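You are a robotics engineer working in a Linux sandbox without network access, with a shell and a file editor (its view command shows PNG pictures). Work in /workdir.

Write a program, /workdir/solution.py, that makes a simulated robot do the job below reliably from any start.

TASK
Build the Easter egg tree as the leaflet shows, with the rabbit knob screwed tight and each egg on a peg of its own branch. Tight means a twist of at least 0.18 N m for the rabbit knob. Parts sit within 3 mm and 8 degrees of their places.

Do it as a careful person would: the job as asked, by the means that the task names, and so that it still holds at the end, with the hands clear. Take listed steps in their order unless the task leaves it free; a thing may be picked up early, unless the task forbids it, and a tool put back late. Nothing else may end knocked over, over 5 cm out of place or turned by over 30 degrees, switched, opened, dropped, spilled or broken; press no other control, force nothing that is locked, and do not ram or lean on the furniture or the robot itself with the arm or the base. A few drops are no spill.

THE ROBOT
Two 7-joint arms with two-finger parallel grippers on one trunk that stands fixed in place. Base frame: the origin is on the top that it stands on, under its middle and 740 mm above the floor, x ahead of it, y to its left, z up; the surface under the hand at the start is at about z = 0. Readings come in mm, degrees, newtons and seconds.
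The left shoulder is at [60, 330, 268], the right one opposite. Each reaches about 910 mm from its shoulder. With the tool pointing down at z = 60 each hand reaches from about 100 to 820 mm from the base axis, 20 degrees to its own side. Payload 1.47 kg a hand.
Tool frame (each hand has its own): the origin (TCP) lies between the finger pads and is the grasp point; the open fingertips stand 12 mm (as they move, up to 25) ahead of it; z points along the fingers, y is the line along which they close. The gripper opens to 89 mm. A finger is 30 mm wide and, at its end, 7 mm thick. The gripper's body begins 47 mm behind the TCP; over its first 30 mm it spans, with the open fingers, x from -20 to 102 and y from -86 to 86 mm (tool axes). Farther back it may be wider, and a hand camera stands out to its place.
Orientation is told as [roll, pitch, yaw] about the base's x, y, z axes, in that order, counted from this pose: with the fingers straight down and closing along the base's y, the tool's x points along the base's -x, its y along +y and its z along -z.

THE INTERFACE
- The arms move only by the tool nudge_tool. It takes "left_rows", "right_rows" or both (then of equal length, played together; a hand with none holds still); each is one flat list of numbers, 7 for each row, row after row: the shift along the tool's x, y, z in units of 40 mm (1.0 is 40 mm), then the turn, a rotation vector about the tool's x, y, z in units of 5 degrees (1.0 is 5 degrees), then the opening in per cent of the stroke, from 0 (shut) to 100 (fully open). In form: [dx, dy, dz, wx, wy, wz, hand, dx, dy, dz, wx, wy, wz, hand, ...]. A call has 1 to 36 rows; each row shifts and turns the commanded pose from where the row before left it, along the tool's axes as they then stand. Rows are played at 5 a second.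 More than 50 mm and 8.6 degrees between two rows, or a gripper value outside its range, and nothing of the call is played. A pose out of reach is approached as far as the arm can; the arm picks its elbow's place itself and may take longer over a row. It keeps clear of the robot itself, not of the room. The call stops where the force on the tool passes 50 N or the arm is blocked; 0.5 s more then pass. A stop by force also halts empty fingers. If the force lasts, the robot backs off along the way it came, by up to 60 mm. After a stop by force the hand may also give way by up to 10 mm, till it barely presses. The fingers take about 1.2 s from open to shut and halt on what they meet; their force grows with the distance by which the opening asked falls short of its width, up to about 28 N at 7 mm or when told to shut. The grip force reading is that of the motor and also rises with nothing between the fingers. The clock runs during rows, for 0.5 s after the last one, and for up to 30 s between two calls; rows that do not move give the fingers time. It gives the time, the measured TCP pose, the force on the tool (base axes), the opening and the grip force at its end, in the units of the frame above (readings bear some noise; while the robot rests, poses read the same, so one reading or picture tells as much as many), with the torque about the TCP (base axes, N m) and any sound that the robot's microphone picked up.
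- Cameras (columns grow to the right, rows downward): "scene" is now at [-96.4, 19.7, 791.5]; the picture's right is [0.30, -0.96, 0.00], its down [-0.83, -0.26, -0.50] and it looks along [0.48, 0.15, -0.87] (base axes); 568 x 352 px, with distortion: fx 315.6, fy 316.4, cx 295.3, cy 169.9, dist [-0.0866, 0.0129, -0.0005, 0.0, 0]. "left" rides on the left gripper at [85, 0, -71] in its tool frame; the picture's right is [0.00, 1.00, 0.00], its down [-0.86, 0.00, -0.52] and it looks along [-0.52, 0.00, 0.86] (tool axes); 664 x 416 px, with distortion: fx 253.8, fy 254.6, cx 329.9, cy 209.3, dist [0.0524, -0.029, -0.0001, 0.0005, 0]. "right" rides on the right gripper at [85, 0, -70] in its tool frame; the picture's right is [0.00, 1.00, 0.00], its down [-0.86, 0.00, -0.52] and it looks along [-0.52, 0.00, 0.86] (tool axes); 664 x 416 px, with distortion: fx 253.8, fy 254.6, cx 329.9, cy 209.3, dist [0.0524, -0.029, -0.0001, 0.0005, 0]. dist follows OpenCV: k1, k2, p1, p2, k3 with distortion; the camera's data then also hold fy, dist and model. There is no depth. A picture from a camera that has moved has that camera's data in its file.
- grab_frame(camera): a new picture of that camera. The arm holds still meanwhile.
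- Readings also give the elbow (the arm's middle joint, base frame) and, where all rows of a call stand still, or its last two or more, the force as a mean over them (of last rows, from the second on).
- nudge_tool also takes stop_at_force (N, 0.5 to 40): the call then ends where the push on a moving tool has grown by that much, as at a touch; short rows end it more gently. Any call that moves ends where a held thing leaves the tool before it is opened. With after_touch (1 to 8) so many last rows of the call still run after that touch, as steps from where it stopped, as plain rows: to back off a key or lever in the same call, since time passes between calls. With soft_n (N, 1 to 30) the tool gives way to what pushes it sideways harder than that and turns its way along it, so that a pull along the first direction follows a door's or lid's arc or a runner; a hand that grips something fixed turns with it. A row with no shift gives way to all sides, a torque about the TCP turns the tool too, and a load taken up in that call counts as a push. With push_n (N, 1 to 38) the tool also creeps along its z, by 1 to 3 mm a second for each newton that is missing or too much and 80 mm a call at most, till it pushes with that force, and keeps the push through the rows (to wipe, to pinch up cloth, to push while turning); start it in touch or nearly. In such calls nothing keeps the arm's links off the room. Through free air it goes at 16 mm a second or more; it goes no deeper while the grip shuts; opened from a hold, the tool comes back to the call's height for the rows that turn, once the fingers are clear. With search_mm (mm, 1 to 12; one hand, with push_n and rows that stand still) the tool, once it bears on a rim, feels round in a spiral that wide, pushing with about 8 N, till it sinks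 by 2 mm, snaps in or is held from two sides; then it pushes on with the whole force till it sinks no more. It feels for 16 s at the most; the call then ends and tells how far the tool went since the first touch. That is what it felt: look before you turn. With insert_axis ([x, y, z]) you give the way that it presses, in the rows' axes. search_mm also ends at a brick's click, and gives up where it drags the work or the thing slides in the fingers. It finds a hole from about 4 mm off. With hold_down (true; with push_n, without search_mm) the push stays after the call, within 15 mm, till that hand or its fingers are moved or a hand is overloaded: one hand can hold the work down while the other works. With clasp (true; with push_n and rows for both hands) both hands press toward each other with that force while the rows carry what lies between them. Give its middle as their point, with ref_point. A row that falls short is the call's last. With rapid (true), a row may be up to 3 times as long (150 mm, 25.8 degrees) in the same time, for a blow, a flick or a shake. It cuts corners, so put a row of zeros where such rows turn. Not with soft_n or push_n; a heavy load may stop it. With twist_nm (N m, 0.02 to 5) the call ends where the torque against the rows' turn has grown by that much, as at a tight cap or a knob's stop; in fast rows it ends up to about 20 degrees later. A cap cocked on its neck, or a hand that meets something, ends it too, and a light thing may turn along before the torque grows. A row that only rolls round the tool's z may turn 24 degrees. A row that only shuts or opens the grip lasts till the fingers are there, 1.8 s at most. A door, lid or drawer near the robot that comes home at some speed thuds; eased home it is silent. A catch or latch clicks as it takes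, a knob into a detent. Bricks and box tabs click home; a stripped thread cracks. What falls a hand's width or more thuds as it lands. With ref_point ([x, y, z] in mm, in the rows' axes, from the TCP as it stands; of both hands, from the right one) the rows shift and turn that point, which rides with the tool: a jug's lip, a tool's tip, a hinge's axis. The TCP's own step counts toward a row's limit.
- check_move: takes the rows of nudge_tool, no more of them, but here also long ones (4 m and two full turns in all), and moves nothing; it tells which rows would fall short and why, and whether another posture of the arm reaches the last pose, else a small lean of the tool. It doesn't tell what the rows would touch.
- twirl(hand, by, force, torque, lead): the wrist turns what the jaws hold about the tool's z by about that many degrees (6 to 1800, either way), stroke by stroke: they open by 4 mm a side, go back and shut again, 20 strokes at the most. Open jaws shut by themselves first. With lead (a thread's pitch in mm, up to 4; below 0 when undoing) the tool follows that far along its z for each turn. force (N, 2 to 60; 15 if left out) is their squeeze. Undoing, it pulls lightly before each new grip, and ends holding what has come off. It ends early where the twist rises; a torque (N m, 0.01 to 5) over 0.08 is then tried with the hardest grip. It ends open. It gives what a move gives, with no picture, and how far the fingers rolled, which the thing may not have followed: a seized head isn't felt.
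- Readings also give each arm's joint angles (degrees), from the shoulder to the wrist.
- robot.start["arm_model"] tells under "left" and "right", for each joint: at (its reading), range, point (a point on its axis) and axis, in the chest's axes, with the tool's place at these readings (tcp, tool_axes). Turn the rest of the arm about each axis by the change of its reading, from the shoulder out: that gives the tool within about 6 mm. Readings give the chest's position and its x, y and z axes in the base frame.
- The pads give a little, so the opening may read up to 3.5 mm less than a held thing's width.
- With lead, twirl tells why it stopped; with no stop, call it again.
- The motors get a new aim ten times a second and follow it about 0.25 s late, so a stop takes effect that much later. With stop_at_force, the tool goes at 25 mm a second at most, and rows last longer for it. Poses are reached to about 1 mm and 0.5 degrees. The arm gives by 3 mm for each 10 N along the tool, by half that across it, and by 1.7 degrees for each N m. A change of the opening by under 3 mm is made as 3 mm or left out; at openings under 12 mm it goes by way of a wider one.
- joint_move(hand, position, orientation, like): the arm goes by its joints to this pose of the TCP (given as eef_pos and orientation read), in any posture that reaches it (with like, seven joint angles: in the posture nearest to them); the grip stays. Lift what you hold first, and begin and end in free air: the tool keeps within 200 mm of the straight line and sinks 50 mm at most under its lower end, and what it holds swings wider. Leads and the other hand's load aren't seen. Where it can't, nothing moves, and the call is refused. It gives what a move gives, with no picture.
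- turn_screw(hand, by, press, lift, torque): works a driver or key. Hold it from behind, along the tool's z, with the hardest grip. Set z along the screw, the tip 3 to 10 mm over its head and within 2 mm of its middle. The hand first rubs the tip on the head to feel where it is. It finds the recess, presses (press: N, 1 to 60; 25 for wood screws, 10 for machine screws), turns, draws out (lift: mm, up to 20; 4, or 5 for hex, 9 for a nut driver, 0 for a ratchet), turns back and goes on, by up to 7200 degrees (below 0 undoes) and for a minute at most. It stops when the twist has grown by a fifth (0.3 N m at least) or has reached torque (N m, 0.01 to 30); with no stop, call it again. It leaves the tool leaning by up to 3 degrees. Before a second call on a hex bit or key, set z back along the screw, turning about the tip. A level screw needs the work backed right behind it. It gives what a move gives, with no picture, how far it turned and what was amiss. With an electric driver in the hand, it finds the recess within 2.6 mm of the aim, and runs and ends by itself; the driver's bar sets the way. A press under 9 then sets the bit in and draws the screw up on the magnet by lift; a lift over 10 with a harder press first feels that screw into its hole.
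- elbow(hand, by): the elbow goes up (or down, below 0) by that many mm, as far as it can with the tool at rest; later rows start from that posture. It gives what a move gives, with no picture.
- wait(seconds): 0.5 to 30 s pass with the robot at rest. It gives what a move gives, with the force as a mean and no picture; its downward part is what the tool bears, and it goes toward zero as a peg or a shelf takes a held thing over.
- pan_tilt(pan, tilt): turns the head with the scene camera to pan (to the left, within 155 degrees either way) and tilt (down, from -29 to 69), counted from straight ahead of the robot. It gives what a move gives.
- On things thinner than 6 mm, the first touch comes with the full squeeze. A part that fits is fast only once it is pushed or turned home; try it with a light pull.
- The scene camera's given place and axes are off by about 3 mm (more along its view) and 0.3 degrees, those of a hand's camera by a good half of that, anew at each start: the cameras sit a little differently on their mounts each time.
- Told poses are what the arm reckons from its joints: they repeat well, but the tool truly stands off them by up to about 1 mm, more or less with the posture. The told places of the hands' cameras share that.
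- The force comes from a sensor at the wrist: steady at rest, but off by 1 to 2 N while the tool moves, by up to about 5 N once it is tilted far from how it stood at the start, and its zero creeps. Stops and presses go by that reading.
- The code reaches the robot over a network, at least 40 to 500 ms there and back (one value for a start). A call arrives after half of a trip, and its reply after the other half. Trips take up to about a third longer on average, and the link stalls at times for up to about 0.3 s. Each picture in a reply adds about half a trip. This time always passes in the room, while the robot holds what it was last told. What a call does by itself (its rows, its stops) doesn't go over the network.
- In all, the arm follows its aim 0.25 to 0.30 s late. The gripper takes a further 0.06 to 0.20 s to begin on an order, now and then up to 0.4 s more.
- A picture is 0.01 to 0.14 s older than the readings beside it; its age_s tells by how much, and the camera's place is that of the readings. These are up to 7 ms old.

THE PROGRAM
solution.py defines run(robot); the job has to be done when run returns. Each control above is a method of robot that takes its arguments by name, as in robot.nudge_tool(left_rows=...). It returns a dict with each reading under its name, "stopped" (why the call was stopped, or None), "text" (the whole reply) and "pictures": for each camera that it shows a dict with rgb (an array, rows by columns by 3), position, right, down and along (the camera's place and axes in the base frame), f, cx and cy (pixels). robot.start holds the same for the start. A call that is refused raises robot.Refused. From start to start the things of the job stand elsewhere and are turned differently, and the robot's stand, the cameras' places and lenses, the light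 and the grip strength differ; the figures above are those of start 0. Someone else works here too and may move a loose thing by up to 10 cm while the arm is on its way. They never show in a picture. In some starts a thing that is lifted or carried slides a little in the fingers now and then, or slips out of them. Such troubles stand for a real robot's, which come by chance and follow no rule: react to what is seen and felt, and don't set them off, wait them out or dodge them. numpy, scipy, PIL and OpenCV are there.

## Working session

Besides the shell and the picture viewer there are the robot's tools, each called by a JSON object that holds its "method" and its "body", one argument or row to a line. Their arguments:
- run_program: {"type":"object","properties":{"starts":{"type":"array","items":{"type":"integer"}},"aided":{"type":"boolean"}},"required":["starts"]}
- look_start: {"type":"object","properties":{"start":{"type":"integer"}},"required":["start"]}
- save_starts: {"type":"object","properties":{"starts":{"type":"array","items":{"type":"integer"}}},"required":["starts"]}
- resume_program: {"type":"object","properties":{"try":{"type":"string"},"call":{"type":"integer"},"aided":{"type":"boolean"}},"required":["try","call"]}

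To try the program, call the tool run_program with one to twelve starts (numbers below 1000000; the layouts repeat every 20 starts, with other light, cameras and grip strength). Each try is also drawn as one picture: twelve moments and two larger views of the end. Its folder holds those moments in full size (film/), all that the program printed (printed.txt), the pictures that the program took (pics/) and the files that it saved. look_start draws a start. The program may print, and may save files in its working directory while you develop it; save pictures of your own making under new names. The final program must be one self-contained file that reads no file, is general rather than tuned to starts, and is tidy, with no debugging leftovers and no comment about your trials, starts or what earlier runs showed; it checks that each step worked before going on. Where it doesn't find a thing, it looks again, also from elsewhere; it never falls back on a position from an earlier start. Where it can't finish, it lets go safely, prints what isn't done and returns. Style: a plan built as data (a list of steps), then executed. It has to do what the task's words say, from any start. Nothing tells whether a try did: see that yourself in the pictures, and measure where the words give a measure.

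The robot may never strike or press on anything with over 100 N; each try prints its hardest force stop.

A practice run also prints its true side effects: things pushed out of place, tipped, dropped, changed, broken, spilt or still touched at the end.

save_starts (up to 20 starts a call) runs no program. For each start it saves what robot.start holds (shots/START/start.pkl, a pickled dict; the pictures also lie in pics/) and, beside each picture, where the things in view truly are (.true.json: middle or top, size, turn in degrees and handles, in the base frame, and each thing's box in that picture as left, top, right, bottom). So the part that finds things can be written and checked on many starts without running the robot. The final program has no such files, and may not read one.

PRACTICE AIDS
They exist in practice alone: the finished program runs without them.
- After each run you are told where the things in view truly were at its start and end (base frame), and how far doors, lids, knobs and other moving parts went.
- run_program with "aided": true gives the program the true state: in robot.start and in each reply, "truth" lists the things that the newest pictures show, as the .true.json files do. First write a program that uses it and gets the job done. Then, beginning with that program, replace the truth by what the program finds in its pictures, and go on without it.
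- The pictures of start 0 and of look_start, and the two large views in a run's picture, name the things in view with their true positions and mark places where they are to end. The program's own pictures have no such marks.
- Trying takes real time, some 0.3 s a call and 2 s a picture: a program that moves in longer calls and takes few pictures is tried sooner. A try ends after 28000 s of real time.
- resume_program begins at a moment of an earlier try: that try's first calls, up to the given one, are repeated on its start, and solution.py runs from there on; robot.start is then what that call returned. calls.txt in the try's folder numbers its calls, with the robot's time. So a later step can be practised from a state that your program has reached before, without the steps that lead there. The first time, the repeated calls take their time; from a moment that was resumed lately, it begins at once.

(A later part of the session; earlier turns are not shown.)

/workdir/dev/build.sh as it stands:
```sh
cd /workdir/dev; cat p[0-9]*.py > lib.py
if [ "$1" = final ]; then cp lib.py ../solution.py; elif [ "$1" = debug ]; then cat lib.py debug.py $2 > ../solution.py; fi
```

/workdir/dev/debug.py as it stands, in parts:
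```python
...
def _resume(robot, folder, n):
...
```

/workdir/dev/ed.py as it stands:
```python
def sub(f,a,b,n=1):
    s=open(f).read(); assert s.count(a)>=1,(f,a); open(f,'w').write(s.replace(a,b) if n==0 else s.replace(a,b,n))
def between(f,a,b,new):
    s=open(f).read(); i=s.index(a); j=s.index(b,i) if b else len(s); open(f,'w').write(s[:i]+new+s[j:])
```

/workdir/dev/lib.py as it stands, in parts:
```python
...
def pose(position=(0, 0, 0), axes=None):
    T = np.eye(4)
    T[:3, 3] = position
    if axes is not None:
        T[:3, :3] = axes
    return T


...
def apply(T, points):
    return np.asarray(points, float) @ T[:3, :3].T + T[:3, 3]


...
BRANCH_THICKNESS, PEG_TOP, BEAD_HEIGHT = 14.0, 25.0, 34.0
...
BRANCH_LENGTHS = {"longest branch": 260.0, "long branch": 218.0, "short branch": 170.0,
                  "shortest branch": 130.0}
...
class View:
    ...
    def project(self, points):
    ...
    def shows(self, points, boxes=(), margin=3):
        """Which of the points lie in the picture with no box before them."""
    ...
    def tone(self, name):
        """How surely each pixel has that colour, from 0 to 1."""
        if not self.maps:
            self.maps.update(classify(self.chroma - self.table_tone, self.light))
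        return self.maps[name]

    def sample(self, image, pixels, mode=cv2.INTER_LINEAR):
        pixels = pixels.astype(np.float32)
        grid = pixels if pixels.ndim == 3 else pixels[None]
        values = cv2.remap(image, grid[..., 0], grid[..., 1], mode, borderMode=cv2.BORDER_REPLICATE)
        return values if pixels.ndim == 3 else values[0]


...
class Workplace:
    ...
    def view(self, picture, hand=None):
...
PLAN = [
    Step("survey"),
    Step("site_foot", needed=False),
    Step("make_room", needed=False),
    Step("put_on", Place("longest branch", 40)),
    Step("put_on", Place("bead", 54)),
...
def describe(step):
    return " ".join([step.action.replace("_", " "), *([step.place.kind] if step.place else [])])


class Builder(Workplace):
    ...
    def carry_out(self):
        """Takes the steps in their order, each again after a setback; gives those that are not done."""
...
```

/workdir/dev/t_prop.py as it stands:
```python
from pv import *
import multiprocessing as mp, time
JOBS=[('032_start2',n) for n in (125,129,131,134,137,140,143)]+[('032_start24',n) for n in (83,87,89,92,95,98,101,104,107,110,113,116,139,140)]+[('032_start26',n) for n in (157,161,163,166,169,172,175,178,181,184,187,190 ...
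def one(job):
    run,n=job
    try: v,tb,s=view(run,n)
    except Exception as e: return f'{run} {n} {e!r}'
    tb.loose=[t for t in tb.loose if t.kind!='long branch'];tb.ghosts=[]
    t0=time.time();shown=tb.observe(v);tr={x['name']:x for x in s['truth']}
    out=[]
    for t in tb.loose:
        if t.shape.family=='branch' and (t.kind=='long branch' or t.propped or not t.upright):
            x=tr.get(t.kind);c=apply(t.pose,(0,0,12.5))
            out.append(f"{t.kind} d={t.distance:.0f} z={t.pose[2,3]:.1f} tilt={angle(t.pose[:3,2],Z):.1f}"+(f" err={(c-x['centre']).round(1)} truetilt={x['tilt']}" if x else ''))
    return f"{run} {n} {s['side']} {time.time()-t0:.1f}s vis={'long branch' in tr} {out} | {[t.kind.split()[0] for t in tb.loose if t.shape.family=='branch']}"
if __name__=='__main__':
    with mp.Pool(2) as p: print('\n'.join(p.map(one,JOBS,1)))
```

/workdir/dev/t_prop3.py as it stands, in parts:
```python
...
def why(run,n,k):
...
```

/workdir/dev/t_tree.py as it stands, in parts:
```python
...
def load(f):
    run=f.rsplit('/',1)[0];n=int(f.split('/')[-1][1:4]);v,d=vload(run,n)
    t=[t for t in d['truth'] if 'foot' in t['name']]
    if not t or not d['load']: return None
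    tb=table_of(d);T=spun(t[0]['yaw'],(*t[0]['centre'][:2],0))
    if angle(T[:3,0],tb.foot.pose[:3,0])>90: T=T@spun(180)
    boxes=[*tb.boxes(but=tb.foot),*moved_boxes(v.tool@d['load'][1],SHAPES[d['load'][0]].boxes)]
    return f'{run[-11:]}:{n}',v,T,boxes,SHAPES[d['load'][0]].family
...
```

```bash
cd /workdir/dev; timeout 300 python3 - <<'E' | cut -c1-220
from t_prop3 import *
for j in (('035_start28',40,'longest branch'),('035_start28',48,'longest branch'),('035_start28',54,'longest branch'),('035_start28',60,'longest branch'),('035_start0',299,'short branch'),('035_start0',305,'short branch'),('035_start0',311,'short branch'),('035_start27',38,'longest branch'),('035_start27',46,'longest branch'),('035_start27',64,'longest branch'),('035_start27',70,'longest branch')): why(*j)
E
```

```text
===== 035_start28 40 (array([193., 469.,  28.]), 85, 172.0)
 patch 397 [395. 316.  10.] -> short branch 1 Counter({'short branch': 1})
 patch 304 [455. 470.  10.] -> shortest branch 1 Counter({'shortest branch': 1})
===== 035_start28 48 (array([193., 469.,  28.]), 85, 172.0)
 patch 583 [411. 324.  10.] -> short branch 1 Counter({'short branch': 1})
 patch 594 [466. 476.  10.] -> shortest branch 1 Counter({'shortest branch': 1})
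 patch 549 [246. 486.  10.] -> None 85 Counter({'short branch': 42, 'shortest branch': 42, 'long branch': 1})
===== 035_start28 54 (array([193., 469.,  28.]), 85, 172.0)
 patch 597 [196. 471.  10.] -> long branch 70 Counter({'longest branch': 42, 'long branch': 28})
   longest branch from [190. 454.  14.] -> [190. 460.  14.] yaw=175 tilt=125 s=0.98 c=0.71 sh=0.99 pegs=0.00 whole=False
   longest branch from [183. 455.  14.] -> [190. 460.  14.] yaw=175 tilt=125 s=0.98 c=0.70 sh=0.99 pegs=0.00 whole=False
   longest branch from [192. 459.  26.] -> [192. 463.  26.] yaw=172 tilt=90 s=0.89 c=0.78 sh=0.96 pegs=0.03 whole=False
 patch 520 [462. 479.  10.] -> shortest branch 1 Counter({'shortest branch': 1})
 patch 582 [407. 327.  10.] -> short branch 1 Counter({'short branch': 1})
 patch 554 [202. 455.  10.] -> None 14 Counter({'longest branch': 14})
   longest branch from [184. 455.  14.] -> [190. 460.  14.] yaw=175 tilt=125 s=0.98 c=0.76 sh=0.92 pegs=0.00 whole=False
   longest branch from [188. 461.  26.] -> [189. 463.  26.] yaw=175 tilt=90 s=0.85 c=0.83 sh=0.90 pegs=0.03 whole=False
   longest branch from [189. 461.  26.] -> [192. 463.  26.] yaw=172 tilt=90 s=0.89 c=0.79 sh=0.94 pegs=0.03 whole=False
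 patch 577 [251. 450.  10.] -> None 28 Counter({'short branch': 14, 'shortest branch': 14})
 patch 509 [ 92. 464.  10.] -> None 0 Counter()
===== 035_start28 60 (array([193., 469.,  28.]), 85, 172.0)
 patch 587 [199. 482.  10.] -> long branch 43 Counter({'longest branch': 42, 'long branch': 1})
   longest branch from [196. 472.  26.] -> [193. 467.  25.] yaw=171 tilt=90 s=0.93 c=0.82 sh=1.00 pegs=0.00 whole=True
   longest branch from [195. 482.  14.] -> [194. 475.  14.] yaw=167 tilt=125 s=0.97 c=0.72 sh=1.00 pegs=0.00 whole=False
   longest branch from [167. 488.  14.] -> [175. 481.  14.] yaw=167 tilt=90 s=0.93 c=0.75 sh=1.00 pegs=0.00 whole=False
 patch 310 [329. 323.  10.] -> None 1 Counter({'short branch': 1})
 patch 560 [207. 478.  10.] -> None 9 Counter({'longest branch': 9})
   longest branch from [184. 476.  26.] -> [187. 468.  25.] yaw=167 tilt=90 s=0.84 c=0.83 sh=0.93 pegs=0.00 whole=False
   longest branch from [186. 475.  26.] -> [189. 467.  25.] yaw=173 tilt=90 s=0.88 c=0.75 sh=0.98 pegs=0.00 whole=True
   longest branch from [182. 476.  26.] -> [183. 469.  25.] yaw=163 tilt=90 s=0.59 c=0.77 sh=0.92 pegs=0.00 whole=False
 patch 509 [274. 462.  10.] -> None 14 Counter({'shortest branch': 14})
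 patch 441 [104. 504.  10.] -> None 14 Counter({'shortest branch': 14})
===== 035_start0 299 (array([392., 582.,  25.]), 86, 49.0)
 patch 541 [399. 572.  10.] -> shortest branch 85 Counter({'shortest branch': 43, 'short branch': 42})
   short branch from [393. 584.  26.] -> [389. 585.  27.] yaw=49 tilt=90 s=0.80 c=0.84 sh=1.00 pegs=0.04 whole=True
   short branch from [393. 585.  26.] -> [389. 585.  27.] yaw=49 tilt=90 s=0.80 c=0.84 sh=1.00 pegs=0.04 whole=True
   short branch from [394. 585.  26.] -> [389. 585.  27.] yaw=49 tilt=90 s=0.80 c=0.83 sh=1.00 pegs=0.04 whole=True
 patch 508 [402. 609.  10.] -> None 14 Counter({'short branch': 14})
   short branch from [385. 593.  14.] -> [386. 590.  14.] yaw=46 tilt=90 s=0.78 c=0.90 sh=0.90 pegs=0.03 whole=True
   short branch from [389. 589.  26.] -> [389. 585.  26.] yaw=49 tilt=90 s=0.83 c=0.83 sh=1.00 pegs=0.04 whole=True
   short branch from [388. 587.  26.] -> [390. 586.  26.] yaw=46 tilt=90 s=0.76 c=0.83 sh=0.92 pegs=0.03 whole=True
 patch 488 [405. 612.  10.] -> None 14 Counter({'shortest branch': 14})
 patch 80 [329. 530.  10.] -> None 0 Counter()
===== 035_start0 305 (array([392., 582.,  25.]), 86, 49.0)
 patch 520 [397. 572.  10.] -> shortest branch 85 Counter({'shortest branch': 43, 'short branch': 42})
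   short branch from [390. 591.  26.] -> [391. 585.  25.] yaw=48 tilt=90 s=0.96 c=0.73 sh=1.00 pegs=0.00 whole=True
   short branch from [391. 592.  26.] -> [390. 584.  25.] yaw=49 tilt=90 s=0.89 c=0.80 sh=1.00 pegs=0.98 whole=True
   short branch from [390. 591.  26.] -> [390. 584.  25.] yaw=49 tilt=90 s=0.88 c=0.80 sh=1.00 pegs=0.98 whole=True
 patch 559 [401. 615.  10.] -> None 14 Counter({'shortest branch': 14})
===== 035_start0 311 (array([392., 582.,  25.]), 86, 49.0)
 patch 591 [397. 561.  10.] -> shortest branch 85 Counter({'shortest branch': 43, 'short branch': 42})
   short branch from [390. 578.  26.] -> [386. 585.  26.] yaw=51 tilt=90 s=0.94 c=0.80 sh=0.84 pegs=0.91 whole=False
   short branch from [392. 580.  26.] -> [387. 587.  26.] yaw=49 tilt=90 s=0.94 c=0.80 sh=0.84 pegs=0.90 whole=False
   short branch from [389. 577.  26.] -> [387. 587.  26.] yaw=53 tilt=90 s=0.91 c=0.78 sh=0.83 pegs=0.75 whole=False
 patch 465 [398. 591.  10.] -> None 28 Counter({'short branch': 14, 'shortest branch': 14})
   short branch from [380. 573.  26.] -> [380. 578.  25.] yaw=53 tilt=90 s=0.83 c=0.76 sh=0.81 pegs=0.02 whole=False
   short branch from [383. 576.  26.] -> [383. 582.  26.] yaw=49 tilt=90 s=0.82 c=0.71 sh=0.87 pegs=0.02 whole=False
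   short branch from [384. 572.  14.] -> [381. 574.  14.] yaw=51 tilt=90 s=0.76 c=0.75 sh=0.82 pegs=0.01 whole=False
 patch 403 [406. 601.  10.] -> None 0 Counter()
 patch 186 [342. 521.  10.] -> None 0 Counter()
===== 035_start27 38 (array([451., 306.,  28.]), 90, -139.0)
 patch 431 [467. 325.  10.] -> long branch 16 Counter({'long branch': 15, 'short branch': 1})
 patch 340 [488. 490.  10.] -> shortest branch 1 Counter({'shortest branch': 1})
 patch 374 [420. 274.  10.] -> short branch 85 Counter({'longest branch': 27, 'long branch': 27, 'short branch': 16, 'shortest branch': 15})
   longest branch from [438. 295.  26.] -> [437. 296.  26.] yaw=40 tilt=90 s=0.83 c=0.69 sh=0.98 pegs=0.07 whole=False
   longest branch from [438. 295.  26.] -> [441. 298.  27.] yaw=39 tilt=90 s=0.78 c=0.68 sh=0.98 pegs=0.00 whole=False
   longest branch from [436. 294.  26.] -> [436. 295.  26.] yaw=41 tilt=90 s=0.87 c=0.58 sh=1.00 pegs=0.03 whole=False
 patch 230 [471. 322.  10.] -> None 28 Counter({'short branch': 14, 'shortest branch': 14})
===== 035_start27 46 (array([451., 306.,  28.]), 90, -139.0)
 patch 574 [497. 332.  10.] -> long branch 29 Counter({'longest branch': 27, 'long branch': 1, 'short branch': 1})
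   longest branch from [456. 300.  26.] -> [457. 303.  27.] yaw=41 tilt=90 s=0.98 c=0.73 sh=1.00 pegs=0.50 whole=True
   longest branch from [458. 301.  26.] -> [456. 302.  26.] yaw=43 tilt=90 s=0.94 c=0.72 sh=1.00 pegs=0.28 whole=False
   longest branch from [455. 299.  26.] -> [457. 303.  27.] yaw=39 tilt=90 s=0.95 c=0.69 sh=1.00 pegs=0.27 whole=True
 patch 477 [505. 486.  10.] -> shortest branch 1 Counter({'shortest branch': 1})
 patch 545 [439. 277.  10.] -> short branch 58 Counter({'long branch': 42, 'longest branch': 15, 'short branch': 1})
   longest branch from [449. 301.  14.] -> [455. 307.  14.] yaw=41 tilt=90 s=0.92 c=0.74 sh=0.97 pegs=0.28 whole=False
   longest branch from [441. 296.  14.] -> [446. 299.  14.] yaw=41 tilt=90 s=0.83 c=0.66 sh=1.00 pegs=0.07 whole=False
   longest branch from [434. 290.  14.] -> [441. 294.  14.] yaw=41 tilt=90 s=0.82 c=0.65 sh=0.99 pegs=0.00 whole=False
 patch 592 [464. 316.  10.] -> None 14 Counter({'long branch': 14})
 patch 555 [470. 322.  10.] -> None 14 Counter({'short branch': 14})
 patch 110 [365. 225.  10.] -> None 0 Counter()
===== 035_start27 64 (array([451., 306.,  28.]), 90, -139.0)
 patch 599 [462. 309.  10.] -> long branch 25 Counter({'short branch': 15, 'shortest branch': 9, 'long branch': 1})
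 patch 552 [492. 489.  10.] -> shortest branch 1 Counter({'shortest branch': 1})
 patch 554 [426. 268.  10.] -> short branch 85 Counter({'longest branch': 42, 'long branch': 42, 'short branch': 1})
   longest branch from [442. 286.  14.] -> [448. 292.  14.] yaw=41 tilt=90 s=0.84 c=0.75 sh=0.99 pegs=0.01 whole=False
   longest branch from [445. 288.  14.] -> [448. 292.  14.] yaw=41 tilt=90 s=0.84 c=0.75 sh=0.99 pegs=0.01 whole=False
   longest branch from [448. 290.  14.] -> [452. 295.  14.] yaw=41 tilt=90 s=0.82 c=0.74 sh=0.98 pegs=0.01 whole=False
 patch 578 [450. 291.  10.] -> None 14 Counter({'longest branch': 14})
   longest branch from [447. 292.  26.] -> [450. 299.  26.] yaw=42 tilt=90 s=0.85 c=0.81 sh=0.90 pegs=0.51 whole=False
   longest branch from [446. 287.  14.] -> [448. 292.  14.] yaw=41 tilt=90 s=0.84 c=0.81 sh=0.91 pegs=0.01 whole=False
   longest branch from [446. 287.  14.] -> [448. 293.  14.] yaw=41 tilt=90 s=0.86 c=0.78 sh=0.89 pegs=0.49 whole=False
 patch 553 [483. 321.  10.] -> None 23 Counter({'short branch': 14, 'shortest branch': 9})
 patch 325 [366. 213.  10.] -> None 0 Counter()
===== 035_start27 70 (array([451., 306.,  28.]), 90, -139.0)
 patch 575 [497. 334.  10.] -> long branch 16 Counter({'short branch': 15, 'long branch': 1})
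 patch 414 [506. 484.  10.] -> shortest branch 1 Counter({'shortest branch': 1})
 patch 533 [437. 282.  10.] -> short branch 85 Counter({'longest branch': 42, 'long branch': 42, 'short branch': 1})
   longest branch from [445. 297.  26.] -> [454. 300.  26.] yaw=41 tilt=90 s=0.92 c=0.71 sh=1.00 pegs=0.00 whole=False
   longest branch from [433. 297.  14.] -> [445. 301.  14.] yaw=41 tilt=90 s=0.88 c=0.74 sh=0.98 pegs=0.00 whole=False
   longest branch from [439. 292.  26.] -> [446. 293.  26.] yaw=37 tilt=90 s=0.88 c=0.73 sh=1.00 pegs=0.00 whole=False
 patch 459 [455. 313.  10.] -> None 23 Counter({'longest branch': 14, 'long branch': 9})
   longest branch from [439. 292.  26.] -> [445. 293.  25.] yaw=37 tilt=90 s=0.90 c=0.78 sh=0.91 pegs=0.00 whole=False
   longest branch from [433. 296.  14.] -> [445. 301.  14.] yaw=41 tilt=90 s=0.88 c=0.77 sh=0.90 pegs=0.00 whole=False
   longest branch from [440. 293.  26.] -> [448. 295.  25.] yaw=41 tilt=90 s=0.86 c=0.72 sh=0.94 pegs=0.00 whole=False
 patch 413 [466. 323.  10.] -> None 14 Counter({'short branch': 14})
 patch 136 [354. 223.  10.] -> None 0 Counter()
```

```bash
cd /workdir/dev; cat > /tmp/e.py <<'E'
from ed import *
between('p6_find.py','''    half = BRANCH_LENGTHS[branch.kind] / 2
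    beyond, middle''','def ears_shown','''    past_end = (BRANCH_LENGTHS[branch.kind] / 2 + 9) * branch.pose[:3, 0]
    beyond = branch.middle + np.array([end * past_end + up * Z for end in (-1, 1) for up in (-6, 7)])
    middle = apply(branch.pose, [(x, 0, BRANCH_THICKNESS) for x in (0, -15, 15)])
    hole, *wood = view.sample(view.light, view.project(middle))
    bare = view.shows(beyond, other_boxes) & (view.sample(view.tone("green"), view.project(beyond)) < 0.5)
    ends = bare.reshape(2, 2).any(1)
    return ends.any() and hole < min(wood) - 0.12 if branch.upright else ends.all()


''')
E
PYTHONPATH=.:$PYTHONPATH python3 /tmp/e.py; sh build.sh; timeout 500 python3 t_prop2.py | grep -v "\[\] |" | cut -c1-260;  timeout 300 python3 - <<'E' | cut -c1-220
from t_prop3 import *
for j in (('035_start0',299,'short branch'),('035_start0',305,'short branch')): why(*j)
E
```

```text
start28 60 left 2.5s vis=True ['longest branch d=746 z=25.3 tilt=90.0 pegs=0.00 err=[-5.1  4.5 -2.7] truetilt=85'] | ['shortest', 'short', 'long', 'longest']
start28 78 left 3.1s vis=True ['longest branch d=615 z=24.7 tilt=90.0 pegs=0.00 err=[ -4.3 -14.6  -3.3] truetilt=85'] | ['long', 'short', 'shortest', 'longest']
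start24 91 left 1.9s vis=True ['long branch d=288 z=24.7 tilt=1.5 pegs=0.11 err=[-0.1  3.4 14.2] truetilt=176'] | ['short', 'long', 'shortest']
start24 95 scene 2.1s vis=True ['long branch d=1188 z=7.0 tilt=0.0 pegs=0.00 err=[13.7  6.8 -3.5] truetilt=176'] | ['short', 'shortest', 'long']
start24 99 left 4.7s vis=True ['long branch d=281 z=20.8 tilt=1.5 pegs=0.00 err=[ 0.2  1.5 10.3] truetilt=176'] | ['short', 'shortest', 'long']
start24 100 left 3.8s vis=True ['long branch d=259 z=20.7 tilt=1.5 pegs=0.00 err=[ 0.2  1.5 10.2] truetilt=176'] | ['short', 'long', 'shortest']
start24 104 scene 2.7s vis=True ['long branch d=1178 z=7.0 tilt=0.0 pegs=0.00 err=[13.7  6.8 -3.5] truetilt=176'] | ['long', 'shortest', 'short']
start24 108 right 4.3s vis=True ['long branch d=290 z=21.6 tilt=1.5 pegs=0.00 err=[-0.2  0.2 11.1] truetilt=176'] | ['shortest', 'short', 'long']
start25 91 scene 1.9s vis=True ['long branch d=1250 z=7.0 tilt=0.0 pegs=0.00 err=[12.9  2.2 -3.5] truetilt=180'] | ['long', 'short', 'shortest']
start25 95 left 4.0s vis=True ['long branch d=308 z=21.5 tilt=0.2 pegs=0.01 err=[ 0.4 -1.1 11. ] truetilt=180'] | ['short', 'shortest', 'long']
start25 96 left 3.8s vis=True ['long branch d=308 z=21.5 tilt=0.2 pegs=0.03 err=[ 0.4 -1.2 11. ] truetilt=180'] | ['short', 'shortest', 'long']
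start25 100 scene 1.9s vis=True ['long branch d=1252 z=7.0 tilt=0.0 pegs=0.00 err=[12.8  2.3 -3.5] truetilt=180'] | ['long', 'short', 'shortest']
===== 035_start0 299 (array([392., 582.,  25.]), 86, 49.0)
 patch 541 [399. 572.  10.] -> shortest branch 85 Counter({'shortest branch': 43, 'short branch': 42})
   short branch from [393. 584.  26.] -> [389. 585.  27.] yaw=49 tilt=90 s=0.80 c=0.84 sh=1.00 pegs=0.04 whole=True
   short branch from [393. 585.  26.] -> [389. 585.  27.] yaw=49 tilt=90 s=0.80 c=0.84 sh=1.00 pegs=0.04 whole=True
   short branch from [394. 585.  26.] -> [389. 585.  27.] yaw=49 tilt=90 s=0.80 c=0.83 sh=1.00 pegs=0.04 whole=True
 patch 508 [402. 609.  10.] -> None 14 Counter({'short branch': 14})
   short branch from [385. 593.  14.] -> [386. 590.  14.] yaw=46 tilt=90 s=0.78 c=0.90 sh=0.90 pegs=0.03 whole=True
   short branch from [389. 589.  26.] -> [389. 585.  26.] yaw=49 tilt=90 s=0.83 c=0.83 sh=1.00 pegs=0.04 whole=True
   short branch from [388. 587.  26.] -> [390. 586.  26.] yaw=46 tilt=90 s=0.76 c=0.83 sh=0.92 pegs=0.03 whole=True
 patch 488 [405. 612.  10.] -> None 14 Counter({'shortest branch': 14})
 patch 80 [329. 530.  10.] -> None 0 Counter()
===== 035_start0 305 (array([392., 582.,  25.]), 86, 49.0)
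 patch 520 [397. 572.  10.] -> shortest branch 85 Counter({'shortest branch': 43, 'short branch': 42})
   short branch from [390. 591.  26.] -> [391. 585.  25.] yaw=48 tilt=90 s=0.96 c=0.73 sh=1.00 pegs=0.00 whole=True
   short branch from [391. 592.  26.] -> [390. 584.  25.] yaw=49 tilt=90 s=0.89 c=0.80 sh=1.00 pegs=0.98 whole=True
   short branch from [390. 591.  26.] -> [390. 584.  25.] yaw=49 tilt=90 s=0.88 c=0.80 sh=1.00 pegs=0.98 whole=True
 patch 559 [401. 615.  10.] -> None 14 Counter({'shortest branch': 14})
```

```bash
cd /workdir/dev; time timeout 550 python3 t_reg.py 020,021 reg6.txt; python3 - <<'E'
from collections import Counter
for f in ('reg5.txt','reg6.txt'):
    R=[l.split() for l in open(f)]
    print(f,sorted(Counter(r[4] for r in R if r[3]=='branch').items()))
E
diff reg5.txt reg6.txt | grep -v " ok " | grep '^[<>]' | head -50; timeout 200 python3 t_prop.py | cut -c1-230 | grep -v "vis=False"
```

```text
417 [(('bead', 'MISS'), 1), (('bead', 'ok'), 176), (('branch', 'MISS'), 5), (('branch', 'NEARMISS'), 1), (('branch', 'ok'), 181), (('egg', 'EXTRA'), 1), (('egg', 'MISS'), 7), (('egg', 'WRONG'), 1), (('egg', 'ok'), 788), (('foot', 'MOVED'), 3), (('knob', 'EXTRA'), 3), (('knob', 'MISS'), 2), (('knob', 'NEARMISS'), 3), (('knob', 'ok'), 94)]
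reg5.txt [('MISS', 5), ('NEARMISS', 1), ('ok', 172)]
reg6.txt [('MISS', 5), ('NEARMISS', 1), ('ok', 181)]
032_start2 125 left 3.6s vis=True ['long branch d=283 z=9.5 tilt=5.7 err=[ 0.3 -1.2 -1. ] truetilt=8'] | ['shortest', 'short', 'long']
032_start2 129 scene 1.1s vis=True [] | ['shortest', 'short']
032_start2 131 left 2.3s vis=True ['long branch d=686 z=0.0 tilt=0.0 err=[ -9.    5.9 -10.5] truetilt=8'] | ['long', 'short', 'shortest']
032_start2 134 right 0.9s vis=True [] | ['short']
032_start2 137 left 1.1s vis=True [] | ['short']
032_start2 140 right 1.1s vis=True [] | ['short']
032_start2 143 left 2.1s vis=True ['long branch d=555 z=0.0 tilt=0.0 err=[ -6.   -3.1 -10.5] truetilt=8'] | ['long', 'short']
032_start24 83 left 5.4s vis=True ['long branch d=274 z=13.7 tilt=0.2 err=[ 0.6  1.1 -0.8] truetilt=0'] | ['short', 'shortest', 'long']
032_start24 87 scene 4.6s vis=True ['long branch d=1136 z=0.0 tilt=0.0 err=[ 13.6   6.  -14.5] truetilt=0'] | ['long', 'shortest', 'short']
032_start24 89 left 5.1s vis=True ['long branch d=460 z=0.0 tilt=0.0 err=[ -2.6  -5.6 -14.5] truetilt=0'] | ['shortest', 'long', 'short']
032_start24 92 right 1.8s vis=True [] | ['shortest']
032_start24 95 left 4.4s vis=True ['long branch d=518 z=0.0 tilt=0.0 err=[  0.9   2.6 -14.5] truetilt=0'] | ['shortest', 'long']
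032_start24 98 right 0.9s vis=True [] | ['shortest']
032_start24 101 left 4.0s vis=True ['long branch d=696 z=0.0 tilt=0.0 err=[  1.3  -7.9 -14.5] truetilt=0'] | ['shortest', 'long', 'short']
032_start24 104 right 2.7s vis=True [] | ['shortest']
032_start24 107 left 0.7s vis=True [] | ['shortest']
032_start24 110 right 0.7s vis=True [] | ['shortest']
032_start24 113 left 2.6s vis=True [] | ['shortest']
032_start24 116 right 0.8s vis=True [] | ['shortest']
032_start24 139 right 5.3s vis=True [] | ['shortest']
032_start24 140 right 5.1s vis=True [] | ['shortest']
032_start26 157 left 3.6s vis=True ['long branch d=283 z=9.6 tilt=5.4 err=[-0.2  0.1 -0. ] truetilt=5'] | ['short', 'shortest', 'long']
032_start26 161 scene 2.2s vis=True [] | ['short', 'shortest']
032_start26 163 left 3.3s vis=True ['long branch d=695 z=0.0 tilt=0.0 err=[-7.6 -2.2 -9.5] truetilt=5'] | ['short', 'long', 'shortest']
032_start26 166 right 3.4s vis=True ['long branch d=965 z=0.0 tilt=0.0 err=[-9.5  4.1 -9.5] truetilt=5'] | ['shortest', 'long']
032_start26 169 left 1.8s vis=True ['long branch d=502 z=0.0 tilt=0.0 err=[-2.9  2.7 -9.5] truetilt=5'] | ['long', 'shortest']
032_start26 172 right 1.1s vis=True [] | ['shortest']
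032_start26 175 left 2.3s vis=True [] | ['shortest']
032_start26 178 right 2.8s vis=True [] | ['shortest']
032_start26 181 left 2.2s vis=True ['long branch d=442 z=0.0 tilt=0.0 err=[ 0.5  2.5 -9.5] truetilt=5'] | ['shortest', 'long', 'short']
032_start26 184 right 2.0s vis=True [] | ['shortest']
032_start26 187 left 1.2s vis=True [] | ['shortest']
032_start26 190 right 0.8s vis=True [] | ['shortest']
032_start25 122 left 3.9s vis=True [] | ['short', 'shortest']
032_start25 126 scene 3.3s vis=True [] | ['short', 'shortest']
032_start25 128 left 2.3s vis=True ['long branch d=672 z=0.0 tilt=0.0 err=[-8.9 -7.1 -2.5] truetilt=178'] | ['short', 'shortest', 'long']
032_start25 131 right 2.9s vis=True ['long branch d=777 z=0.0 tilt=0.0 err=[-6.   8.8 -2.5] truetilt=178'] | ['shortest', 'short', 'long']
032_start25 145 right 3.5s vis=True ['long branch d=300 z=15.4 tilt=2.2 err=[ 0.5  0.2 12.9] truetilt=178'] | ['shortest', 'short', 'long']
032_start25 148 right 3.6s vis=True [] | ['shortest', 'short']
real	2m13.052s
user	4m1.562s
sys	0m13.323s
```

```bash
cd /workdir/dev; cat > r2.py <<'E'
del PLAN[8:]
CASES = [("035_start24", 90), ("035_start25", 86), ("035_start28", 35), ("035_start27", 33), ("035_start0", 292)]
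def _run(robot):
    def miss(c):
        b = _resume0(robot, *c)
        return sum(np.linalg.norm(h.tool[:3, 3] - robot.start[h.side + "_eef_pos"]) for h in b.hands)
    c = min(CASES, key=miss); print("CASE", c, miss(c))
    print("Not done:", [describe(s) for s in _resume(robot, *c).carry_out()])
def _resume0(robot, folder, n):
    class U(pickle.Unpickler):
        def persistent_load(s, k): return robot
        def find_class(s, m, name): return globals()[name] if name in ("Builder", "Hand", "Chain", "Table", "Planner", "Thing", "Shape", "Piece", "View", "Move", "Step", "Place", "Grasp", "Obstacles") else super().find_class(m, name)
    return U(open(f"/workdir/runs/{folder}/state{n:03d}.pkl", "rb")).load()[0]
E
grep -E "STATE" ../runs/035_start0/log.txt | sed -n 1,60p | tr '\n' ';'; sh build.sh debug r2.py; sed -n 88,92p ../runs/035_start24/calls.txt | cut -c1-150
```

```text
 STATE 4 site_foot; STATE 4 make_room; STATE 4 put_on; STATE 12 recover; STATE 26 site_foot; STATE 26 make_room; STATE 26 put_on; STATE 39 recover; STATE 44 site_foot; STATE 44 make_room; STATE 44 put_on; STATE 95 put_on; STATE 113 put_on; STATE 127 recover; STATE 134 site_foot; STATE 134 make_room; STATE 134 put_on; STATE 142 recover; STATE 148 site_foot; STATE 148 make_room; STATE 148 put_on; STATE 152 recover; STATE 171 site_foot; STATE 171 make_room; STATE 171 put_on; STATE 228 recover; STATE 238 site_foot; STATE 238 make_room; STATE 238 put_on; STATE 256 put_on; STATE 276 put_on; STATE 292 recover; STATE 344 site_foot; STATE 344 make_room; STATE 344 put_on; STATE 344 recover;88 222.1 s nudge_tool
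89 224.2 s nudge_tool
90 226.0 s nudge_tool
91 226.2 s grab_frame
92 231.5 s nudge_tool
```

{"method": "resume_program", "body": {
  "try": "035_start24",
  "call": 90,
  "aided": true
}}

```text
start 24: the program ran to its end; ended at 492 s after 107 calls; force stops 0; side effects: none; picture: runs/036_start24/film.png
truly, at the start (base frame, mm): egg tree foot middle [412.0, 98.0, 105.0], turned 42.0 degrees; longest branch middle [341.0, 311.0, 13.0], turned 0.0 degrees; wooden bead middle [411.0, -280.0, 17.0], turned -178.0 degrees; pink peg egg middle [211.0, -161.0, 25.0], turned -177.0 degrees; pink peg egg middle [563.0, -215.0, 25.0], turned 130.0 degrees; long branch middle [474.0, 457.0, 13.0], turned 11.0 degrees; wooden bead middle [478.0, -202.0, 17.0], turned 81.0 degrees; blue peg egg middle [465.0, -360.0, 25.0], turned -24.0 degrees; blue peg egg middle [437.0, -110.0, 25.0], turned -120.0 degrees; short branch middle [356.0, 249.0, 13.0], turned -1.0 degrees; wooden bead middle [514.0, -302.0, 17.0], turned -3.0 degrees; yellow peg egg middle [256.0, 134.0, 25.0], turned 111.0 degrees; yellow peg egg middle [256.0, -243.0, 25.0], turned -61.0 degrees; shortest branch middle [363.0, 376.0, 13.0], turned -3.0 degrees; purple peg egg middle [337.0, -84.0, 25.0], turned -125.0 degrees; purple peg egg middle [336.0, -294.0, 25.0], turned -44.0 degrees
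truly, at the end (base frame, mm): egg tree foot middle [409.0, 98.0, 105.0], turned 42.0 degrees; longest branch middle [409.0, 99.0, 53.0], turned -138.0 degrees; wooden bead middle [409.0, 98.0, 119.0], turned -137.0 degrees; pink peg egg middle [211.0, -161.0, 25.0], turned -177.0 degrees; pink peg egg middle [563.0, -215.0, 25.0], turned 130.0 degrees; long branch middle [409.0, 98.0, 101.0], turned 132.0 degrees; wooden bead middle [394.0, -234.0, 17.0], turned 80.0 degrees; blue peg egg middle [465.0, -360.0, 25.0], turned -24.0 degrees; blue peg egg middle [437.0, -110.0, 25.0], turned -120.0 degrees; short branch middle [410.0, 98.0, 149.0], turned 42.0 degrees; wooden bead middle [408.0, 99.0, 71.0], turned 99.0 degrees; yellow peg egg middle [256.0, 134.0, 25.0], turned 111.0 degrees; yellow peg egg middle [256.0, -243.0, 25.0], turned -61.0 degrees; shortest branch middle [363.0, 376.0, 13.0], turned -3.0 degrees; purple peg egg middle [337.0, -84.0, 25.0], turned -125.0 degrees; purple peg egg middle [336.0, -294.0, 25.0], turned -44.0 degrees
CASE ('035_start24', 90) 2.465141182832805
Setback in step 'put on long branch': the long branch is upside down
Setback in step 'put on long branch': the long branch is not where it was seen
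Setback in step 'put on long branch': no long branch is in sight
Not done: []
11 steps done; t=491 cpu=35
```

{"method": "resume_program", "body": {
  "try": "035_start28",
  "call": 35,
  "aided": true
}}

```text
start 28: the program ran to its end; ended at 519 s after 178 calls; force stops 0; side effects: none; picture: runs/037_start28/film.png
truly, at the start (base frame, mm): egg tree foot middle [262.0, 208.0, 105.0], turned 169.0 degrees; longest branch middle [502.0, 405.0, 13.0], turned -2.0 degrees; wooden bead middle [245.0, -181.0, 17.0], turned 28.0 degrees; pink peg egg middle [416.0, -177.0, 25.0], turned -109.0 degrees; pink peg egg middle [380.0, -87.0, 25.0], turned -144.0 degrees; long branch middle [183.0, 480.0, 13.0], turned 38.0 degrees; wooden bead middle [359.0, 5.0, 17.0], turned 179.0 degrees; blue peg egg middle [141.0, 16.0, 25.0], turned 165.0 degrees; blue peg egg middle [461.0, 106.0, 25.0], turned 153.0 degrees; short branch middle [401.0, 324.0, 13.0], turned 1.0 degrees; wooden bead middle [622.0, -258.0, 17.0], turned 121.0 degrees; yellow peg egg middle [579.0, -109.0, 25.0], turned 28.0 degrees; yellow peg egg middle [243.0, -77.0, 25.0], turned 136.0 degrees; shortest branch middle [461.0, 478.0, 13.0], turned -24.0 degrees; purple peg egg middle [430.0, -260.0, 25.0], turned -92.0 degrees; purple peg egg middle [353.0, -252.0, 25.0], turned 179.0 degrees
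truly, at the end (base frame, mm): egg tree foot middle [300.0, 189.0, 105.0], turned -166.0 degrees; longest branch middle [300.0, 189.0, 53.0], turned -166.0 degrees; wooden bead middle [300.0, 190.0, 119.0], turned 176.0 degrees; pink peg egg middle [416.0, -177.0, 25.0], turned -109.0 degrees; pink peg egg middle [380.0, -87.0, 25.0], turned -144.0 degrees; long branch middle [300.0, 189.0, 101.0], turned -76.0 degrees; blue peg egg middle [141.0, 16.0, 25.0], turned 165.0 degrees; blue peg egg middle [461.0, 106.0, 25.0], turned 153.0 degrees; short branch middle [300.0, 189.0, 149.0], turned 13.0 degrees; wooden bead middle [622.0, -258.0, 17.0], turned 121.0 degrees; yellow peg egg middle [579.0, -109.0, 25.0], turned 28.0 degrees; yellow peg egg middle [243.0, -77.0, 25.0], turned 136.0 degrees; shortest branch middle [461.0, 478.0, 13.0], turned -24.0 degrees; purple peg egg middle [430.0, -260.0, 25.0], turned -92.0 degrees; purple peg egg middle [353.0, -252.0, 25.0], turned 179.0 degrees; rabbit knob middle [255.0, 64.0, 15.0], turned -96.0 degrees
CASE ('035_start28', 35) 0.4898979485565962
Setback in step 'put on longest branch': no longest branch is in sight
Not done: []
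9 steps done; t=518 cpu=48
```

```bash
cd /workdir/runs; grep -E "^(Setback|Done| PICK|   seen|\* )" 036_start24/log.txt | cut -c1-210 | head -50; echo; grep -E "^(Setback|Done| PICK|\* )" 037_start28/log.txt | cut -c1-200; ls 036_start24
```

```text
   seen long branch 391.0 257.5; shortest branch 363.3 377.4; yellow egg 257.0 136.6
   seen pink egg 214.6 -160.6; pink egg 563.9 -215.4; blue egg 464.7 -360.3; blue egg 437.5 -107.8; yellow egg 260.0 -243.5; yellow egg 257.0 136.6; purple egg 336.8 -294.6; purple egg 339.0 -84.6; long branch 
Done: site foot
Done: make room
 PICK #95 t=236 long branch [391. 257.  21.] left c=6.4 off=76 lean=-0 roll=33>161 J3=0 aside=60 to [362. 156. 115.]
   seen long branch 391.5 257.3; yellow egg 256.6 134.3; shortest branch 363.3 377.4; short branch 356.9 252.2
Setback in step 'put on long branch': the long branch is upside down
   seen pink egg 211.3 -157.7; yellow egg 254.7 134.8; yellow egg 255.8 -239.6; purple egg 339.0 -84.6; purple egg 336.8 -294.6; short branch 355.4 253.3; rabbit knob 356.6 -164.0 lying; bead 394.0 -230.3; bead
   seen pink egg 211.3 -157.7; pink egg 563.9 -215.4; blue egg 464.7 -360.3; blue egg 437.5 -107.8; yellow egg 259.9 -243.4; yellow egg 254.7 134.8; purple egg 339.0 -84.6; purple egg 336.8 -294.6; short branch
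Done: site foot
Done: make room
 PICK #116 t=301 long branch [155. -60.   7.] right c=7.4 off=76 lean=-0 roll=-24>-91 J3=-0 aside=60 to [461.  43. 115.]
   seen purple egg 337.2 -83.8; long branch 138.9 -37.3 lying; yellow egg 255.0 -243.7
Setback in step 'put on long branch': the long branch is not where it was seen
   seen yellow egg 255.0 -243.6; purple egg 337.2 -83.8; long branch 137.7 -37.9 lying; rabbit knob 355.1 -163.5 lying
   seen pink egg 211.3 -157.7; pink egg 563.9 -215.4; blue egg 464.7 -360.3; blue egg 437.5 -107.8; yellow egg 254.7 134.8; yellow egg 255.0 -243.6; purple egg 337.2 -83.8; purple egg 336.8 -294.6; short branch
Done: site foot
Done: make room
 PICK #125 t=323 long branch [138. -38.  16.] left c=2.5 off=25 lean=-180 roll=116>120 J3=-0 aside=60 to [127.  12.  51.]
   seen pink egg 212.1 -160.5; long branch 137.9 -38.0 lying
   seen pink egg 212.1 -160.5; pink egg 563.9 -215.4; blue egg 464.7 -360.3; blue egg 437.5 -107.8; yellow egg 255.0 -243.6; yellow egg 254.7 134.8; purple egg 336.8 -294.6; purple egg 337.2 -83.8; short branch
Setback in step 'put on long branch': no long branch is in sight
   seen short branch 355.4 253.3; shortest branch 363.3 377.4; pink egg 563.9 -215.4; purple egg 337.2 -83.8; rabbit knob 355.1 -163.5 lying; bead 394.0 -230.3
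   seen pink egg 212.1 -160.5; pink egg 563.9 -215.4; blue egg 464.7 -360.3; blue egg 437.5 -107.8; yellow egg 254.7 134.8; yellow egg 255.0 -243.6; purple egg 337.2 -83.8; purple egg 336.8 -294.6; short branch
   seen pink egg 212.1 -160.5; blue egg 437.5 -107.8; yellow egg 255.0 -243.6; yellow egg 254.7 134.8; purple egg 337.2 -83.8; short branch 355.4 253.3; shortest branch 363.3 377.4; long branch 126.9 -26.3; rab
Done: site foot
Done: make room
 PICK #142 t=360 long branch [127. -26.   7.] right c=7.3 off=76 lean=-0 roll=-29>73 J3=-0 aside=60 to [359. 157. 115.]
   seen long branch 125.1 -25.7; pink egg 212.1 -160.5
Done: put on long branch
 PICK #160 t=405 bead [ 412. -279.   17.] right c=5.4 off=11 lean=41 roll=-82>-83 J3=0 aside=60 to [420.  91. 135.]
   seen pink egg 563.9 -215.4; blue egg 437.5 -107.8; yellow egg 254.5 -242.2; purple egg 335.6 -293.8; rabbit knob 355.1 -163.5 lying; bead 411.2 -280.0; bead 394.1 -233.9; purple egg 337.2 -83.8
Done: put on bead
 PICK #178 t=450 short branch [355. 253.   7.] right c=5.3 off=42 lean=-0 roll=-61>-9 J3=-0 aside=60 to [442. 126. 163.]
   seen short branch 356.5 251.9; shortest branch 362.9 377.2
Done: put on short branch

Done: site foot
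Done: make room
 PICK #60 t=149 longest branch [187. 468.  26.] left c=7.5 off=-61 lean=29 roll=-46>-37 J3=0 aside=60 to [238. 412.  56.]
Setback in step 'put on longest branch': no longest branch is in sight
Done: site foot
Done: make room
 PICK #99 t=233 longest branch [150. 414.   7.] right c=14.1 off=59 lean=25 roll=-132>-101 J3=-0 aside=135 to [ 490. -168.   31.]
 PICK #113 t=277 longest branch [ 480. -110.    7.] right c=7.8 off=76 lean=-0 roll=64>122 J3=-0 aside=60 to [226. 171.  67.]
Done: put on longest branch
 PICK #133 t=327 bead [358.   6.  17.] left c=5.0 off=11 lean=41 roll=17>28 J3=-0 aside=60 to [310. 188.  87.]
Done: put on bead
 PICK #152 t=378 long branch [183. 480.   7.] left c=9.0 off=88 lean=-0 roll=-9>-35 J3=-0 aside=60 to [320. 102. 115.]
Done: put on long branch
 PICK #178 t=434 bead [ 245. -181.   17.] left c=5.8 off=11 lean=41 roll=-154>-44 J3=0 aside=60 to [304. 177. 135.]
Done: put on bead
 PICK #196 t=481 short branch [401. 323.   7.] left c=5.5 off=42 lean=-0 roll=2>39 J3=-0 aside=60 to [341. 198. 163.]
Done: put on short branch
calls.txt
d091_in.jpg
d105_foot.jpg
d105_load.jpg
d108_load.jpg
d121_in.jpg
d138_in.jpg
d153_foot.jpg
d153_load.jpg
d160_in.jpg
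d171_foot.jpg
d171_load.jpg
d178_in.jpg
d189_foot.jpg
d189_load.jpg
d197_in.jpg
film
film.png
log.txt
pics
printed.txt
solution.py
state090.pkl
state095.pkl
state105.pkl
state116.pkl
state120.pkl
state125.pkl
state137.pkl
state142.pkl
state160.pkl
state178.pkl
v091.pkl
v095.pkl
v099.pkl
v105.pkl
v106.pkl
v108.pkl
v116.pkl
v120.pkl
v121.pkl
v125.pkl
v129.pkl
v137.pkl
v138.pkl
v140.pkl
v142.pkl
v147.pkl
v153.pkl
v160.pkl
v165.pkl
v171.pkl
v178.pkl
v183.pkl
v189.pkl
v197.pkl
watchdog.txt
```

View /workdir/runs/036_start24/film.png

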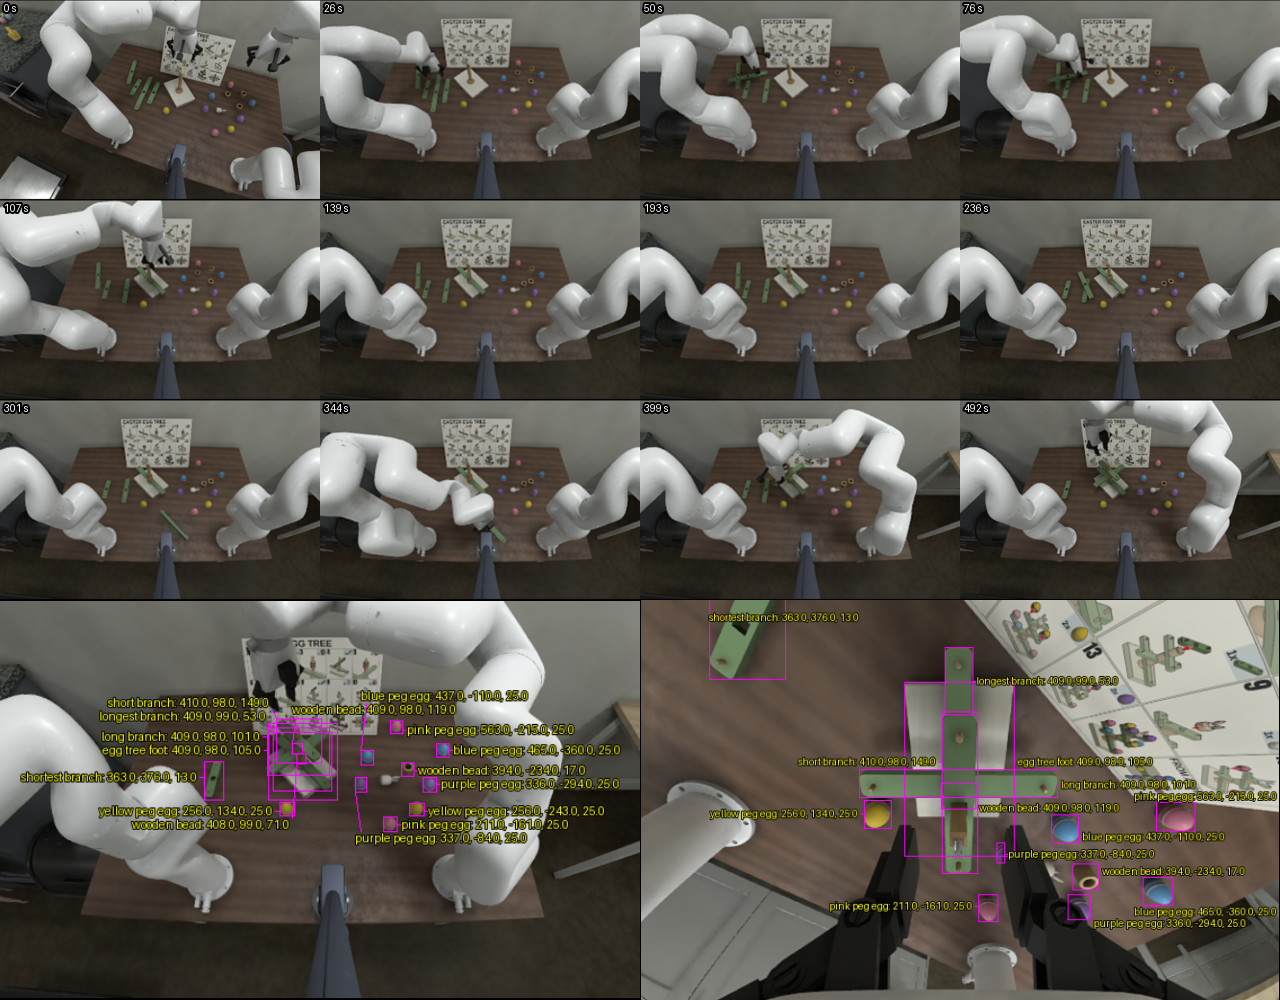

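```bash
cd /workdir/dev; sh build.sh; python3 t_unused.py; awk 'length>120' p[0-9]*.py; for f in p[0-9]*.py; do diff old9/$f $f; done; sh build.sh debug
```

```text
long identify 30
long bring_home 29
undefined top kind
undefined top colour
unknown attrs set()
116a117,121
>     def propped(self):
>         """Whether it is a branch that lies on something else than the table."""
>         return self.shape.family == "branch" and self.middle[2] > (11 if self.upright else 18)
> 
>     @property
63c63
<     """Poses of a branch that may cover these spots, by itself or together with another one that it touches."""
---
>     """Level poses of a branch that may cover these spots, by itself or together with another one that it touches."""
70,71c70
<     flat = [middle @ pose((share * excess, 0, 0)) for share in ((0, 0.5, -0.5) if tangled else (0,))]
<     return [*flat, *(rolled(T, roll) for T in flat for roll in (90, -90, 125, -125))]
---
>     return [middle @ pose((share * excess, 0, 0)) for share in ((0, 0.5, -0.5) if tangled else (0,))]
76c75
<     spots = view.on_level(pixels, ground + shape.middle)[:, :2].astype(np.float32)
---
>     spots, higher = (view.on_level(pixels, ground + shape.middle + up)[:, :2].astype(np.float32) for up in (0, 12))
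78c77,80
<         return branch_guesses(shape, spots, ground)
---
>         flat, raised = branch_guesses(shape, spots, ground), branch_guesses(shape, higher, ground + 12)
>         raised = [T @ pose(axes=turn((0, slope, 0))) for T in raised for slope in (0, 7, -7)]
>         return [*flat, *(rolled(T, roll) for T in flat for roll in (90, -90, 125, -125)),
>                 *raised, *(rolled(T, roll) for T in raised for roll in (90, -90))]
89,90c91,92
<     """Fits a thing that rests on level ground to one view."""
<     shape = thing.shape
---
>     """Fits a thing to one view; only a propped one may change its height and its slope."""
>     shape, free, frame = thing.shape, 4 * thing.propped, spun(heading(thing.pose[:3, 0]))
92,95c94,100
<     sigma = np.array([reach, reach, 0, 0, 0, spin], float)
<     found = fit(view, thing.pose, shape, sigma, other_boxes, reach)
<     seen = Thing(thing.kind, found.pose, float(np.sum((view.eye - thing.middle) ** 2) / view.eye[2]))
<     return Sighting(seen, found.support, *colour_match(view, found.pose, shape, other_boxes))
---
>     found = fit(view.seen_from(frame), inverse(frame) @ thing.pose, shape, (reach, reach, free, 0, free, spin),
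>                 moved_boxes(inverse(frame), other_boxes), reach)
>     seen = Thing(thing.kind, frame @ found.pose, float(np.sum((view.eye - thing.middle) ** 2) / view.eye[2]))
>     if free and seen.upright and not seen.propped:
>         flat = spun(heading(seen.pose[:3, 0]), seen.middle * (1, 1, 0))
>         return measure(Thing(thing.kind, flat), view, other_boxes, reach)
>     return Sighting(seen, found.support, *colour_match(view, seen.pose, shape, other_boxes))
100,102c105,107
<     half = BRANCH_LENGTHS[branch.kind] / 2
<     beyond, middle = (apply(branch.pose, [(x, 0, BRANCH_THICKNESS) for x in along])
<                       for along in ((-half - 9, half + 9), (0, -15, 15)))
---
>     past_end = (BRANCH_LENGTHS[branch.kind] / 2 + 9) * branch.pose[:3, 0]
>     beyond = branch.middle + np.array([end * past_end + up * Z for end in (-1, 1) for up in (-6, 7)])
>     middle = apply(branch.pose, [(x, 0, BRANCH_THICKNESS) for x in (0, -15, 15)])
104c109,110
<     ends = view.shows(beyond, other_boxes) & (view.sample(view.tone("green"), view.project(beyond)) < 0.5)
---
>     bare = view.shows(beyond, other_boxes) & (view.sample(view.tone("green"), view.project(beyond)) < 0.5)
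>     ends = bare.reshape(2, 2).any(1)
157c163
<         fallen = family != "knob" and not trial.upright
---
>         fallen = family != "knob" and (seen.thing.propped or not trial.upright)
172c178,179
<         return best if best.share >= 0.8 and whole_branch(view, best.thing, other_boxes) else None
---
>         known = any(alike(old, best.thing) for old in expected) or whole_branch(view, best.thing, other_boxes)
>         return best if best.share >= 0.8 and known else None
290c297,298
<                     queue += patches(view, patch, seen.thing.boxes, bridge)
---
>                     rest = patches(view, patch, seen.thing.boxes, bridge)
>                     queue += [np.concatenate(rest), *rest] if tone == "green" and len(rest) > 1 else rest
300c308
<                     and (old.kind == thing.kind or old not in shown)]
---
>                     and (old.kind == thing.kind or (old not in shown and parallel(old, thing)))]
324a333,336
> 
> 
> def parallel(a, b):
>     return abs(a.pose[:3, 0] @ b.pose[:3, 0]) > 0.95
67,69c67,69
< def sweep(branch):
<     """The shifts by which straddling fingers tip a toppled branch back; they rise, lest it slide."""
<     forward = -unit(branch.pose[:3, 2] * (1, 1, 0))
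---
> def sweep(T):
>     """The shifts by which straddling fingers tip a branch back from a toppled pose; they rise, lest it slide."""
>     forward = -unit(T[:3, 2] * (1, 1, 0))
330c330
<             return self.best_move(thing, straddles(thing), [shifted(thing.pose, sweep(thing)[-1])], SET_DOWN_RISE)
---
>             return self.best_move(thing, straddles(thing), [shifted(thing.pose, sweep(thing.pose)[-1])], SET_DOWN_RISE)
214c214
<         """Sets the load down on the table, with the tool near a pose."""
---
>         """Sets the load down on the table, with the tool near a pose; a branch that stands on its pegs is tipped."""
223a224,225
>         if part.shape.family == "branch" and hand.tool[2, 3] > seat[2, 3] + 4:
>             hand.feel([(shifted(hand.aim, by), 3) for by in sweep(rolled(target, 125))], 4)
229c231
<         hand.feel([(shifted(tool, by), 3) for by in sweep(part)], 4)
---
>         hand.feel([(shifted(tool, by), 3) for by in sweep(part.pose)], 4)
93a94,95
>         if place.kind in BRANCH_LENGTHS and pegs_shown(view.seen_from(hand.tool), hand.load) < 0.15:
>             raise Trouble(f"the {place.kind} is upside down")
```

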